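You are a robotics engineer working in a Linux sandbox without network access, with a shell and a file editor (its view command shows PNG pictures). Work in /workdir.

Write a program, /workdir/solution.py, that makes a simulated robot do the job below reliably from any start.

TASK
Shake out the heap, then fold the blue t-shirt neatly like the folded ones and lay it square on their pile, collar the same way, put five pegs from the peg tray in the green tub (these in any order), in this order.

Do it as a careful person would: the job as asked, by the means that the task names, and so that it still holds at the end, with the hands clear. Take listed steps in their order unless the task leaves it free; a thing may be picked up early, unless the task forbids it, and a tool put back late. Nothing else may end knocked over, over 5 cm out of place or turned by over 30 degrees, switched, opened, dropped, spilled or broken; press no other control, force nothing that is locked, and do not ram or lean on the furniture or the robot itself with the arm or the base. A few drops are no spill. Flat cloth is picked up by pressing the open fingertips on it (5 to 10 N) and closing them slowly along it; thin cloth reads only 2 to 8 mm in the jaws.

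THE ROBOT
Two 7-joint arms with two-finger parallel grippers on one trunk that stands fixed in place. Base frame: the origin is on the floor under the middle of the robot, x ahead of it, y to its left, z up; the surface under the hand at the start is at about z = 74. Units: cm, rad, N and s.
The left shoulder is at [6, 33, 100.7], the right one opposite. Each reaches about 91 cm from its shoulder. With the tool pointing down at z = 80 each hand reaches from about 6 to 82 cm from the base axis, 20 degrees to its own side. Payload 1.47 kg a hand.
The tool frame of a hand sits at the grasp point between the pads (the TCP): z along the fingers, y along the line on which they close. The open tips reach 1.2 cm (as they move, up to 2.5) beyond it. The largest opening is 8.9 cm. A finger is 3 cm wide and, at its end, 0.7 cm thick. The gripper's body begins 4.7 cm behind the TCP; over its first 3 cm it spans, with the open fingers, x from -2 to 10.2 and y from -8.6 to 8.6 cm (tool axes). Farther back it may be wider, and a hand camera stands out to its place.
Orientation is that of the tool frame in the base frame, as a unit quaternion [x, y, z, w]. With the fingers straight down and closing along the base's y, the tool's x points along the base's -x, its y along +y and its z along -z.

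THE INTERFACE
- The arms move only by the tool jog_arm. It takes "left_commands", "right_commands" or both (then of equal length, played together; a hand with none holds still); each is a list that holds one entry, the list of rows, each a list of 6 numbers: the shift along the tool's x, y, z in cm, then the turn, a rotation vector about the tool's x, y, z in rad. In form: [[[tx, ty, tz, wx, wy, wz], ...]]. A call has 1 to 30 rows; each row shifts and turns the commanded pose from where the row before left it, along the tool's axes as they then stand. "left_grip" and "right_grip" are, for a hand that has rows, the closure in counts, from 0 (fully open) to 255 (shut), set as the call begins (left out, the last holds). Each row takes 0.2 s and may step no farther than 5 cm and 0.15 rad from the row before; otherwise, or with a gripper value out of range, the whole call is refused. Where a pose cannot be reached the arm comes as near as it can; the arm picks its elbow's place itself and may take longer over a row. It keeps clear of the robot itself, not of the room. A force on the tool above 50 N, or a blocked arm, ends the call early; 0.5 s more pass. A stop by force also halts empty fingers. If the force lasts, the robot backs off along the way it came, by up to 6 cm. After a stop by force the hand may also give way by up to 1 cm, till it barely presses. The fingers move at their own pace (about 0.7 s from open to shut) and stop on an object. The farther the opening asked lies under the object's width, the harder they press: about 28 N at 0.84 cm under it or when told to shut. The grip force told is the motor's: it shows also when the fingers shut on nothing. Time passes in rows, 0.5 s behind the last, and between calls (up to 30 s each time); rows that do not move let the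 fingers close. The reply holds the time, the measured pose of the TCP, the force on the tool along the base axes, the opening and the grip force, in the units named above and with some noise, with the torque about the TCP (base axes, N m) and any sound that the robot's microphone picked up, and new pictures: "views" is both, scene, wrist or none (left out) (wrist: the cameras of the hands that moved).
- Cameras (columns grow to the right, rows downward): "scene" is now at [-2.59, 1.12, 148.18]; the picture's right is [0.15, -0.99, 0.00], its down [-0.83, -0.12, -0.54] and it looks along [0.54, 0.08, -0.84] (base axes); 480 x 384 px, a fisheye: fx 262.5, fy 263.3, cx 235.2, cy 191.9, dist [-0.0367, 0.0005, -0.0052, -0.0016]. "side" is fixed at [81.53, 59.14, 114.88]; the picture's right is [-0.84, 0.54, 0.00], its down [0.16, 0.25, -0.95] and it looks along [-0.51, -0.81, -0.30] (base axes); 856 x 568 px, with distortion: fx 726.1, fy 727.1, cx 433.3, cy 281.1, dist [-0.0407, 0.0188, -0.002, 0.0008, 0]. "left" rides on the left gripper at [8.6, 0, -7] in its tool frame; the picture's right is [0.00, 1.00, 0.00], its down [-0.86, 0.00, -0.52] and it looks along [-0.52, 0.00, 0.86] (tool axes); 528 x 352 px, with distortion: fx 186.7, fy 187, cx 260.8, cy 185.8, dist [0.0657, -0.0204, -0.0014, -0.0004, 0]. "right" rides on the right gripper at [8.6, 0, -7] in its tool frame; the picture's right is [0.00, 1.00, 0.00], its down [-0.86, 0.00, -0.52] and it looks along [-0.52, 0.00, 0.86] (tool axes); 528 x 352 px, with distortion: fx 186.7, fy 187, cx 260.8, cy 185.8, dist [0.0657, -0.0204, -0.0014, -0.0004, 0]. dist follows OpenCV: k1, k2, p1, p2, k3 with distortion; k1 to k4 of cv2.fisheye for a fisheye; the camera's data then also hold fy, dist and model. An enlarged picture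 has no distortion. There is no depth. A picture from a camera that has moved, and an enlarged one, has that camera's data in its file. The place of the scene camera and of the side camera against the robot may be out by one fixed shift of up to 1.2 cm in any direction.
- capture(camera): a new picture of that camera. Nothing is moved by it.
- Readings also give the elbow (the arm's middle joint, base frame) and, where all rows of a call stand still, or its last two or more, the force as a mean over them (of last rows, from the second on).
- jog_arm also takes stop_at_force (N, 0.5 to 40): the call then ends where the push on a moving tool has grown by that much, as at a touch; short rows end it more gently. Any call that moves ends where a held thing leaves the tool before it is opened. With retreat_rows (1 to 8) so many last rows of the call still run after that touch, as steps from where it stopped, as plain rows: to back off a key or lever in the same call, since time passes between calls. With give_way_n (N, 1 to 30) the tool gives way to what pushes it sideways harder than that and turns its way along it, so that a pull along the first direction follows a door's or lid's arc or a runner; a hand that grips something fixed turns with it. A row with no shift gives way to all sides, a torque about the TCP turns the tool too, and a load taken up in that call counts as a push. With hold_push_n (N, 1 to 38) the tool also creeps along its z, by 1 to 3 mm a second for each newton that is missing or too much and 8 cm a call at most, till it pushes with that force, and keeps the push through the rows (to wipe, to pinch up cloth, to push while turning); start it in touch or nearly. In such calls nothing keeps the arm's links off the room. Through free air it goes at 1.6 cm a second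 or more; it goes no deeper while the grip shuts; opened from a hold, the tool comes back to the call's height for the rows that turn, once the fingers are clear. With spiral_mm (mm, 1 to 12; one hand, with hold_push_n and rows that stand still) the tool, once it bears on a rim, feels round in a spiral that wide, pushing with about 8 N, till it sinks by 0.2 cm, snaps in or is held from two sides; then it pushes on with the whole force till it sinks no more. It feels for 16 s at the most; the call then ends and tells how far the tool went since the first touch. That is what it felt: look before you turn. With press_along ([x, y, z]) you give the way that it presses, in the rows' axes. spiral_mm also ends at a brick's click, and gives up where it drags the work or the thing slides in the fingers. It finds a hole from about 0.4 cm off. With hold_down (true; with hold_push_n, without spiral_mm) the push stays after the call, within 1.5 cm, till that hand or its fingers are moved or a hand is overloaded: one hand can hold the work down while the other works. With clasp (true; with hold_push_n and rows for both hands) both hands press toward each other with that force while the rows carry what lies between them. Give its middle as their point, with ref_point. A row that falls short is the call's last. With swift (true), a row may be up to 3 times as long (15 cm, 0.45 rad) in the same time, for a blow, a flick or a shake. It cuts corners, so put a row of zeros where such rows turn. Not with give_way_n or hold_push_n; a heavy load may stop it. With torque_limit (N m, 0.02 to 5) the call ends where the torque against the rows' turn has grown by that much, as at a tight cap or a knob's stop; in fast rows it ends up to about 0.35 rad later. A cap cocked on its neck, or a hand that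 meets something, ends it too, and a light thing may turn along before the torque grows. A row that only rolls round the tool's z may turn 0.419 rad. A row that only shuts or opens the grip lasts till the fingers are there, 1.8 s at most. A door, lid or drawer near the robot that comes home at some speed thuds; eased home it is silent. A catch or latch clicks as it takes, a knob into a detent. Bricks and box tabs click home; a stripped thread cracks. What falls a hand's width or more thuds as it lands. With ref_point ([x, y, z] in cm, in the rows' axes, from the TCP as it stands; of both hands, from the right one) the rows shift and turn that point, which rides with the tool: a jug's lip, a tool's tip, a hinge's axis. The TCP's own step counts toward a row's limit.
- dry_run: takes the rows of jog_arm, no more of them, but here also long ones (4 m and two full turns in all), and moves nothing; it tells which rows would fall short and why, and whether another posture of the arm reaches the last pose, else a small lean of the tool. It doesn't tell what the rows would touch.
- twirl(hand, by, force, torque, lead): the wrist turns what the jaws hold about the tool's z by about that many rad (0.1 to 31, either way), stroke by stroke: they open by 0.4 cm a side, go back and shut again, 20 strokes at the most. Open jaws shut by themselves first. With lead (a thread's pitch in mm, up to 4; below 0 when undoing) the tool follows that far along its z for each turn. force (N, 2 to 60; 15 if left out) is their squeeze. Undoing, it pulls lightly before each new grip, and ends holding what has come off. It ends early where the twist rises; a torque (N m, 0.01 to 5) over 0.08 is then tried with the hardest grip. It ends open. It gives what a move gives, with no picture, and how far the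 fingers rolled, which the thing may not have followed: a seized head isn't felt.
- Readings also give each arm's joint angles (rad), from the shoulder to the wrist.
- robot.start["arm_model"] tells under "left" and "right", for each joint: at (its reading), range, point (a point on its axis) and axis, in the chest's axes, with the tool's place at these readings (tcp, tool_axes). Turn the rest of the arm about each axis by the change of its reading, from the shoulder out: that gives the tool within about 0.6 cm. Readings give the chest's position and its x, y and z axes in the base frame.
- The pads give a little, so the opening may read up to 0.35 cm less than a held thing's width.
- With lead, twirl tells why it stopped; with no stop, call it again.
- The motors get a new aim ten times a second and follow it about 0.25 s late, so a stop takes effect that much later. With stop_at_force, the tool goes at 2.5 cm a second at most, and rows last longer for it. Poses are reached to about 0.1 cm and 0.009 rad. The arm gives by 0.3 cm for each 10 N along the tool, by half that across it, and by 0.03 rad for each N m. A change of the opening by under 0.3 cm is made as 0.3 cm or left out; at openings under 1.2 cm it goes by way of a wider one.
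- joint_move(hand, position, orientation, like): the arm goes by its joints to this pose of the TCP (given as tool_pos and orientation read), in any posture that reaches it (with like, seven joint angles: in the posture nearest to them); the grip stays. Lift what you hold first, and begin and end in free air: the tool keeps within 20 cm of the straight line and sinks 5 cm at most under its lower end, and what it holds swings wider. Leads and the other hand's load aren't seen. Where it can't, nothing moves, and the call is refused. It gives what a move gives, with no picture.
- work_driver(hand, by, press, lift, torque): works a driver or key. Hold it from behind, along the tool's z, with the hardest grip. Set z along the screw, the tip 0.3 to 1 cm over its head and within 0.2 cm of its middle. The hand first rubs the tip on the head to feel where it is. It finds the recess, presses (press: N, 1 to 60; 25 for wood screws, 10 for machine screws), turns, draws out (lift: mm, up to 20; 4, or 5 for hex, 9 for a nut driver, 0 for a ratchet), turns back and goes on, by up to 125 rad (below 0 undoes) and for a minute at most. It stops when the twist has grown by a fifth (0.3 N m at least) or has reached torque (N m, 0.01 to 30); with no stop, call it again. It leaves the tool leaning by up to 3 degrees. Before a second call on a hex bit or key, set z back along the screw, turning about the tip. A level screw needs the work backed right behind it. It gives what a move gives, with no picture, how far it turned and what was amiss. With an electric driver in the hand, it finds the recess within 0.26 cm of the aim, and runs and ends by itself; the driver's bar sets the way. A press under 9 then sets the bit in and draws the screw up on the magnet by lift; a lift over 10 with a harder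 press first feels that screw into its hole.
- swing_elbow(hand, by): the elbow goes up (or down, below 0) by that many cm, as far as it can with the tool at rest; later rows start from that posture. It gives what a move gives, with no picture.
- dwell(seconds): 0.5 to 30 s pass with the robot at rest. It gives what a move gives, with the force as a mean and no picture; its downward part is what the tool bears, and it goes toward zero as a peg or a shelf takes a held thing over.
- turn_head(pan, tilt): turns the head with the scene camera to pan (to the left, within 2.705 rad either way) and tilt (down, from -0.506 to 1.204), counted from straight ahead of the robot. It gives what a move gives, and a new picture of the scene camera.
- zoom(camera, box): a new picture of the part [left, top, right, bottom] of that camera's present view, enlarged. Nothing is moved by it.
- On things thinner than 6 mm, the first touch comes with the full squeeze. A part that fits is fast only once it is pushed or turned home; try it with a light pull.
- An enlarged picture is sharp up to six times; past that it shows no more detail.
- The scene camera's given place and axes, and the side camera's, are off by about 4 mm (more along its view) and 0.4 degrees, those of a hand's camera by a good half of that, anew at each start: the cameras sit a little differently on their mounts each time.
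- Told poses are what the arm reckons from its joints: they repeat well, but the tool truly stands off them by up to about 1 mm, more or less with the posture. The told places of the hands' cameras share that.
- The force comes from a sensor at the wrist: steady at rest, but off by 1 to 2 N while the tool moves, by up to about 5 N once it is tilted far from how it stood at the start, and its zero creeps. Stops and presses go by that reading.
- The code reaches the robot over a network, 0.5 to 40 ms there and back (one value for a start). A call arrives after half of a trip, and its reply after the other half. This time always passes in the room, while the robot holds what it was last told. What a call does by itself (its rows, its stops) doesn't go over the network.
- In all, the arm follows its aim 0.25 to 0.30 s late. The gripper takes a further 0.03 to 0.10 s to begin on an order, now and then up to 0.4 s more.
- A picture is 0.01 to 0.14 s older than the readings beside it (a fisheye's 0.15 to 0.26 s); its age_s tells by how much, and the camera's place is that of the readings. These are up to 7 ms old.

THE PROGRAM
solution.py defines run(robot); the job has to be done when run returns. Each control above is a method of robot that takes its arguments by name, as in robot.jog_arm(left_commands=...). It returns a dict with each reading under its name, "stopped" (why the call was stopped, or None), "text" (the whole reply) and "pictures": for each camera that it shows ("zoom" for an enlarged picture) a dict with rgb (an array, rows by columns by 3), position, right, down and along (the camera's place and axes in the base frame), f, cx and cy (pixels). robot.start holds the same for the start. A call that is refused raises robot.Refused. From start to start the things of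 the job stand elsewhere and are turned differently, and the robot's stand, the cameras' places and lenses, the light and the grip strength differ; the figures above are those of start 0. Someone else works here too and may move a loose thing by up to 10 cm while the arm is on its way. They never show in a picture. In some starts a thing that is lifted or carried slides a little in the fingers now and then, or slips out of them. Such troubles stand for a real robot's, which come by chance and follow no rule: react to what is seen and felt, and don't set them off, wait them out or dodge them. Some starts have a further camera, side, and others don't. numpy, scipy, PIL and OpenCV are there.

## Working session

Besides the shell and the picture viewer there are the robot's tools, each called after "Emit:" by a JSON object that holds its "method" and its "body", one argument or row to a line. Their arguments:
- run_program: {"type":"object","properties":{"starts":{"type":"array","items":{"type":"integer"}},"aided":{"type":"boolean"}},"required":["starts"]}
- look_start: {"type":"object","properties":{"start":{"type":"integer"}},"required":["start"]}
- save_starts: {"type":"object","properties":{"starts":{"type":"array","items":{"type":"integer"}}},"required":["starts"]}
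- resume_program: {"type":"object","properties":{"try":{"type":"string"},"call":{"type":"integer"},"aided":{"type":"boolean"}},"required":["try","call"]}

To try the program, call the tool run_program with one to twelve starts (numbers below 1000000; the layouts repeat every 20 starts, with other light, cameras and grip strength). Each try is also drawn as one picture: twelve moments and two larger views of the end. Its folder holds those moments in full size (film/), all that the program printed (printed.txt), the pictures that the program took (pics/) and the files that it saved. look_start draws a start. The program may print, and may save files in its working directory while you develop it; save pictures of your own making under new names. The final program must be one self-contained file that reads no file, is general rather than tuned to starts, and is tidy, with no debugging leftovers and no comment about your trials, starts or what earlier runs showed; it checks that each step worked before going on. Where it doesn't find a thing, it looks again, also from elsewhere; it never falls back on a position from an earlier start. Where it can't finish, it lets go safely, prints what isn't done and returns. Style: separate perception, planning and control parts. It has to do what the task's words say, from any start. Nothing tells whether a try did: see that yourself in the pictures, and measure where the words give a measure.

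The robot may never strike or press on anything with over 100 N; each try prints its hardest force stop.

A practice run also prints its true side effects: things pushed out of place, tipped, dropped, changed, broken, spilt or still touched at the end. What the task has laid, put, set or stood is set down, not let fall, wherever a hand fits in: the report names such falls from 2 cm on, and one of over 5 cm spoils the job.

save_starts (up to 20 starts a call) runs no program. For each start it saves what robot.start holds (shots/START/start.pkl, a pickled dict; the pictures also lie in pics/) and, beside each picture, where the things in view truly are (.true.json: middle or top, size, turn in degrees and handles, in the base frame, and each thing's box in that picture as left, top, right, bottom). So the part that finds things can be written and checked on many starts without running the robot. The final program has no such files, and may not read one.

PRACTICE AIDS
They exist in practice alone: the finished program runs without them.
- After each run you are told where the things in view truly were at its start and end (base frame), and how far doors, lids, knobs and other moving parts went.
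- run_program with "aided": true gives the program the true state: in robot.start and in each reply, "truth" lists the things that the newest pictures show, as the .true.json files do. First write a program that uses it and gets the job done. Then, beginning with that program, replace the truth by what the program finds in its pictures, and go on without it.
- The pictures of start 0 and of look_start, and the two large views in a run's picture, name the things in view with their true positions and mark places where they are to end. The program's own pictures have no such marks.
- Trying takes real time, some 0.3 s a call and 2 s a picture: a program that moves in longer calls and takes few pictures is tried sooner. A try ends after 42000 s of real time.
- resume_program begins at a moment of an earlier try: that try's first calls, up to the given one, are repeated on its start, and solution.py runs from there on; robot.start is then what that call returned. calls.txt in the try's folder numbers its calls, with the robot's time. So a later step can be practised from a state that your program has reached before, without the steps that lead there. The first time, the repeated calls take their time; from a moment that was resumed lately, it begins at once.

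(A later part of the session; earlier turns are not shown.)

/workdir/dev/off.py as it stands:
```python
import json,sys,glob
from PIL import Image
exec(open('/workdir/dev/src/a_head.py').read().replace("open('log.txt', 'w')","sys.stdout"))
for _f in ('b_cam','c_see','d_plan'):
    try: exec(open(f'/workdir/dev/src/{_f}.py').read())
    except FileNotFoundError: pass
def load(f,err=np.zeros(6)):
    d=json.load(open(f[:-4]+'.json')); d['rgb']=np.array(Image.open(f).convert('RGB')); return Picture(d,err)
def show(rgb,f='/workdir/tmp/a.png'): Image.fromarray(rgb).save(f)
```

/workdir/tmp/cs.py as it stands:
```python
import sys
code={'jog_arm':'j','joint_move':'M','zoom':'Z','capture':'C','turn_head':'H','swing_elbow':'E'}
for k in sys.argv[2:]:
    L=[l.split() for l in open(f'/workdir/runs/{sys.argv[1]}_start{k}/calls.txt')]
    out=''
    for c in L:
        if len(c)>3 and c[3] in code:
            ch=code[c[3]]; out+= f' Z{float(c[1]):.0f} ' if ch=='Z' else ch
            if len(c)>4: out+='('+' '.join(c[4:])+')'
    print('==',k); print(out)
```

Emit:
{"method": "run_program", "body": {
  "starts": [303,314,319]
}}

```text
start 303: the program ran to its end; ended at 537 s after 287 calls; force stops 0; side effects: none; picture: runs/048_start303/film.png
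truly, at the start (base frame, cm): blue t-shirt middle [54.7, 4.7, 78.4], its own corners (two of the hem, then the upper outer ends) [[45.2, 3.8, 74.5], [55.7, 6.5, 74.2], [46.7, -8.0, 75.1], [47.7, 10.6, 74.1]], the middle of its top edge [65.6, 1.5, 74.5], 12% lying open; peg middle [38.4, -34.8, 75.3], turned 98.0 degrees; tub top [61.2, -34.2, 74.4], turned -84.0 degrees; peg middle [39.5, -42.8, 75.3], turned 99.0 degrees; peg middle [41.2, -46.5, 75.3], turned 108.0 degrees; peg middle [37.8, -39.1, 75.3], turned 106.0 degrees; peg middle [36.7, -31.1, 75.3], turned 105.0 degrees; peg tray middle [38.6, -38.9, 74.6], turned 103.0 degrees; green tub middle [61.2, -34.2, 77.0], turned -84.0 degrees
truly, at the end (base frame, cm): blue t-shirt middle [55.7, 46.5, 79.7], its own corners (two of the hem, then the upper outer ends) [[69.4, 47.7, 78.6], [66.5, 35.5, 80.3], [60.4, 51.4, 79.6], [58.3, 48.1, 78.6]], the middle of its top edge [74.5, 48.1, 78.8], 27% lying open; peg middle [61.8, -37.4, 75.2], turned 98.0 degrees; tub top [61.2, -34.2, 74.4], turned -84.0 degrees; peg middle [60.8, -30.4, 75.2], turned 91.0 degrees; peg middle [61.5, -34.3, 75.2], turned 96.0 degrees; peg middle [61.6, -35.9, 76.2], turned 93.0 degrees; peg middle [60.8, -32.1, 75.1], turned -178.0 degrees; peg tray middle [38.6, -38.9, 74.6], turned 103.0 degrees; folded t-shirt middle [57.9, 47.1, 77.4], turned -86.0 degrees; folded t-shirt middle [59.0, 47.7, 75.4], turned -86.0 degrees; linen tray middle [58.3, 47.1, 74.6], turned -86.0 degrees; green tub middle [61.2, -34.2, 77.0], turned -84.0 degrees

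start 314: the program ran to its end; ended at 537 s after 294 calls; force stops 0; side effects: none; picture: runs/048_start314/film.png
truly, at the start (base frame, cm): blue t-shirt middle [56.3, 15.2, 78.4], its own corners (two of the hem, then the upper outer ends) [[65.8, 16.1, 74.5], [55.3, 13.3, 74.2], [64.3, 27.8, 75.1], [63.3, 9.2, 74.1]], the middle of its top edge [45.4, 18.3, 74.5], 12% lying open; peg middle [35.3, -25.1, 75.3], turned -98.0 degrees; tub top [53.9, -26.2, 74.4], turned -70.0 degrees; peg middle [36.4, -17.1, 75.3], turned -97.0 degrees; peg middle [37.0, -21.1, 75.3], turned -90.0 degrees; peg middle [35.8, -13.1, 75.3], turned -88.0 degrees; peg middle [35.9, -29.1, 75.3], turned -91.0 degrees; green tub middle [53.9, -26.2, 77.0], turned -70.0 degrees; peg tray middle [36.2, -21.1, 74.6], turned -93.0 degrees
truly, at the end (base frame, cm): blue t-shirt middle [57.7, 62.7, 79.8], its own corners (two of the hem, then the upper outer ends) [[70.7, 63.2, 78.6], [70.1, 53.3, 79.6], [64.3, 67.0, 79.6], [58.4, 58.8, 79.1]], the middle of its top edge [76.1, 61.8, 78.7], 27% lying open; peg middle [55.4, -29.2, 75.2], turned -72.0 degrees; tub top [53.9, -26.2, 74.4], turned -70.0 degrees; peg middle [52.8, -22.5, 75.2], turned -68.0 degrees; peg middle [54.1, -26.4, 75.2], turned -68.0 degrees; peg middle [54.2, -28.1, 75.2], turned -69.0 degrees; peg middle [53.2, -24.1, 75.1], turned -160.0 degrees; green tub middle [53.9, -26.2, 77.0], turned -70.0 degrees; peg tray middle [36.2, -21.1, 74.6], turned -93.0 degrees; folded t-shirt middle [59.4, 62.8, 77.4], turned -95.0 degrees; folded t-shirt middle [60.6, 62.4, 75.4], turned -95.0 degrees; linen tray middle [59.7, 62.9, 74.6], turned -94.0 degrees

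start 319: the program ran to its end; ended at 546 s after 301 calls; force stops 0; side effects: none; picture: runs/048_start319/film.png
truly, at the start (base frame, cm): blue t-shirt middle [49.7, 14.7, 78.4], its own corners (two of the hem, then the upper outer ends) [[40.2, 13.8, 74.5], [50.7, 16.5, 74.2], [41.7, 2.0, 75.1], [42.7, 20.6, 74.1]], the middle of its top edge [60.6, 11.5, 74.5], 12% lying open; peg middle [31.3, -35.7, 75.3], turned -92.0 degrees; tub top [48.8, -32.5, 74.4], turned -94.0 degrees; peg middle [32.7, -31.7, 75.3], turned -84.0 degrees; peg middle [32.3, -39.7, 75.3], turned -85.0 degrees; peg middle [31.7, -27.7, 75.3], turned -91.0 degrees; peg middle [30.7, -23.8, 75.3], turned -82.0 degrees; green tub middle [48.8, -32.5, 77.0], turned -94.0 degrees; peg tray middle [31.9, -31.7, 74.6], turned -87.0 degrees
truly, at the end (base frame, cm): blue t-shirt middle [42.7, 57.6, 79.6], its own corners (two of the hem, then the upper outer ends) [[55.3, 61.6, 78.6], [52.6, 45.1, 79.3], [49.3, 61.7, 80.3], [44.3, 55.2, 78.5]], the middle of its top edge [61.6, 57.4, 78.6], 28% lying open; peg middle [48.7, -35.8, 75.2], turned -96.0 degrees; tub top [48.8, -32.5, 74.4], turned -94.0 degrees; peg middle [49.0, -27.9, 75.2], turned -82.0 degrees; peg middle [49.2, -32.1, 75.2], turned -89.0 degrees; peg middle [49.0, -33.8, 75.2], turned -98.0 degrees; peg middle [49.0, -30.0, 75.1], turned -177.0 degrees; folded t-shirt middle [45.4, 57.9, 77.4], turned -92.0 degrees; green tub middle [48.8, -32.5, 77.0], turned -94.0 degrees; folded t-shirt middle [46.6, 57.8, 75.4], turned -92.0 degrees; peg tray middle [31.9, -31.7, 74.6], turned -87.0 degrees; linen tray middle [45.7, 57.9, 74.6], turned -92.0 degrees
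```

```bash
cd /workdir; python3 tmp/s3.py 048; python3 tmp/cs.py 048 303 314 319 | cut -c1-420; cat runs/048_*/printed.txt; cmp solution.py tmp/final_v9.py && echo "final in place"; grep -cE "#DEV|inject|truth|pickle" solution.py; python3 - <<'EOF'
from PIL import Image
a=Image.open('/workdir/tmp/a.png'); ims=[Image.open(f'/workdir/runs/048_start{s}/film.png').convert('RGB').crop((70,600,570,1000)) for s in (303,314,319)]
o=Image.new('RGB',(1500,a.height+400)); o.paste(a,(0,0))
for i,m in enumerate(ims): o.paste(m,(500*i,a.height))
o.save('/workdir/tmp/a.png')
EOF
```

```text
303 pile [36.9 26.9] shirt [36.2 26.7] edges beyond (collar,left,end,right) [ 0.1 -0.1 -0.8 -0. ] neck 0.026 [10.8  0. ] height 2.5
314 pile [34.7 27. ] shirt [36.1 26.8] edges beyond (collar,left,end,right) [ 0.2  0.   1.3 -0.3] neck 0.034 [10.1 -1.5] height 2.9
319 pile [35.9 27.3] shirt [36.1 27.7] edges beyond (collar,left,end,right) [ 0.2  0.6  0.1 -0.1] neck 0.027 [ 8.  -0.5] height 3.4
== 303
MMH Z8 MjjjjjC Z20  Z20 MC Z22 MCM Z25 M Z26  Z26 Mjjjjjj Z47 Mjjjjjjjjjjjjjjjjjjj Z90 jjMjjjjjjjjjjjjjjj Z130 jjMMjjjjjjjjjjj Z165  Z165 jj Z171 j Z172 jjjjMM Z180 MMjjjjj Z194 j Z197 j Z203 jjjjMM Z213 MMjjjjjjjjjMM Z245 jMCMjjjjjjjjMjjjjjjjMjjjjjjjMCM Z320 MMjjjjjjjjjjjjjMjMCMCMjjjjjjMjjjjjjjMjjjjjjjjjMCjCM Z450 jCjjjjjCjjjjM Z468 jCjjjjjCjjjjM Z485 jCjjjjjCjjjjM Z503 jCjjjjjCjjjjM Z520 MCjjjjjCjjjjM Z537 
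== 314
MMH Z8 MjjjjjC Z19  Z20 MC Z21 MCM Z24 M Z25  Z25 Mjjjjjj Z49 Mjjjjjjjjjjjjjjjjjjj Z89 jjMjjjjjjjjjjjjjjjj Z128 jjMMjjjjjjjjjjjjj Z164  Z164 jj Z171 j Z173 j Z174 jjjjMM Z183 MMjjjjj Z197 j Z202 j Z207 j Z208 jjjjMM Z218 MMjjjjjjjjjMM Z248 jMCMjjjjjjjjMjjjjjjjMjjjjjjjMCM Z325 MMjjjjjjjjjjjjjMjMCMCMjjjjjjMjjjjjjjMjjjjjjjjjMCjCM Z456 MCjjjjjCjjjjM Z471 MCjjjjjCjjjjM Z489 jCjjjjjCjjjjM Z505 jCjjjjjCjjjjM Z522 jCjjjjjCjj
== 319
MMH Z8 MjjjjjC Z18  Z19 MC Z20 MCM Z23 M Z24  Z24 Mjjjjjj Z46 Mjjjjjjjjjjjjjjjjjjj Z88 jjMjjjjjjjjjjjjjjj Z126 jjMMjjjjjjjjjjjj Z161  Z161 jj Z168 j Z169 j Z170 jjjjMM Z177 MMjjjjj Z192 j Z195 j Z201 jjjjMM Z211 MMjjjjjjjjjMM Z240 jjCMjjjjjjjjMjjjjjjMCjCMjjjjjjjMjjjjjjjMCM Z334 MMjjjjjjjjjjjjjMjMCMCMjjjjjjMjjjjjjjMjjjjjjjjjMCjCM Z462 MCjjjjjCjjjjM Z478 jCjjjjjCjjjjM Z496 jCjjjjjCjjjjM Z512 jCjjjjjCjjjjM Z529 MCjjjjjC
final in place
0
```

View /workdir/tmp/a.png

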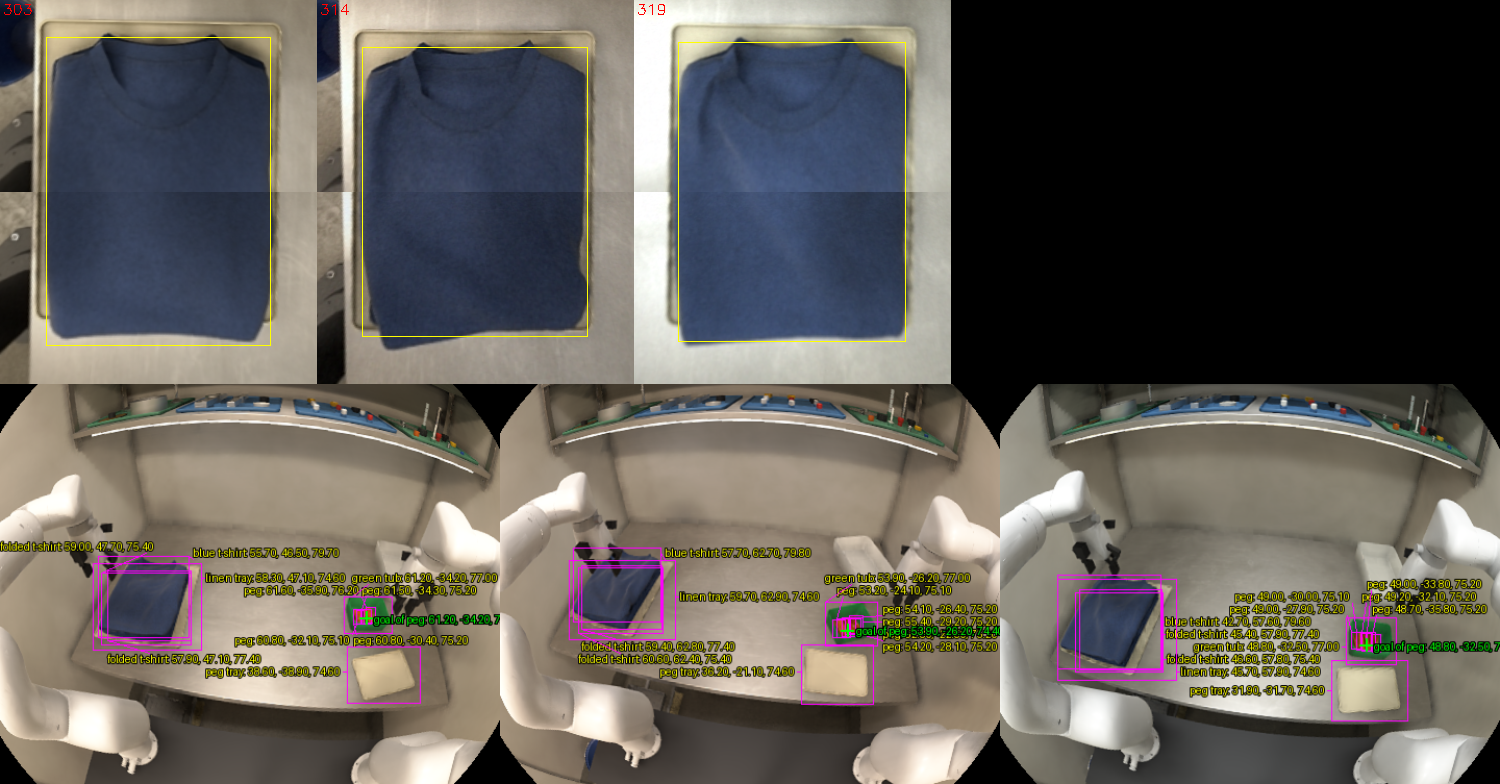

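```bash
cd /workdir && cmp solution.py tmp/final_v9.py && echo same && python3 -m py_compile solution.py && wc -l solution.py && grep -n -E "open\(|truth|pickle|imwrite|\.save\(" solution.py | head
```

```text
same
1798 solution.py
1241:    def shake_open(self, offset):
1262:            span = self.shake_open(offset)
```

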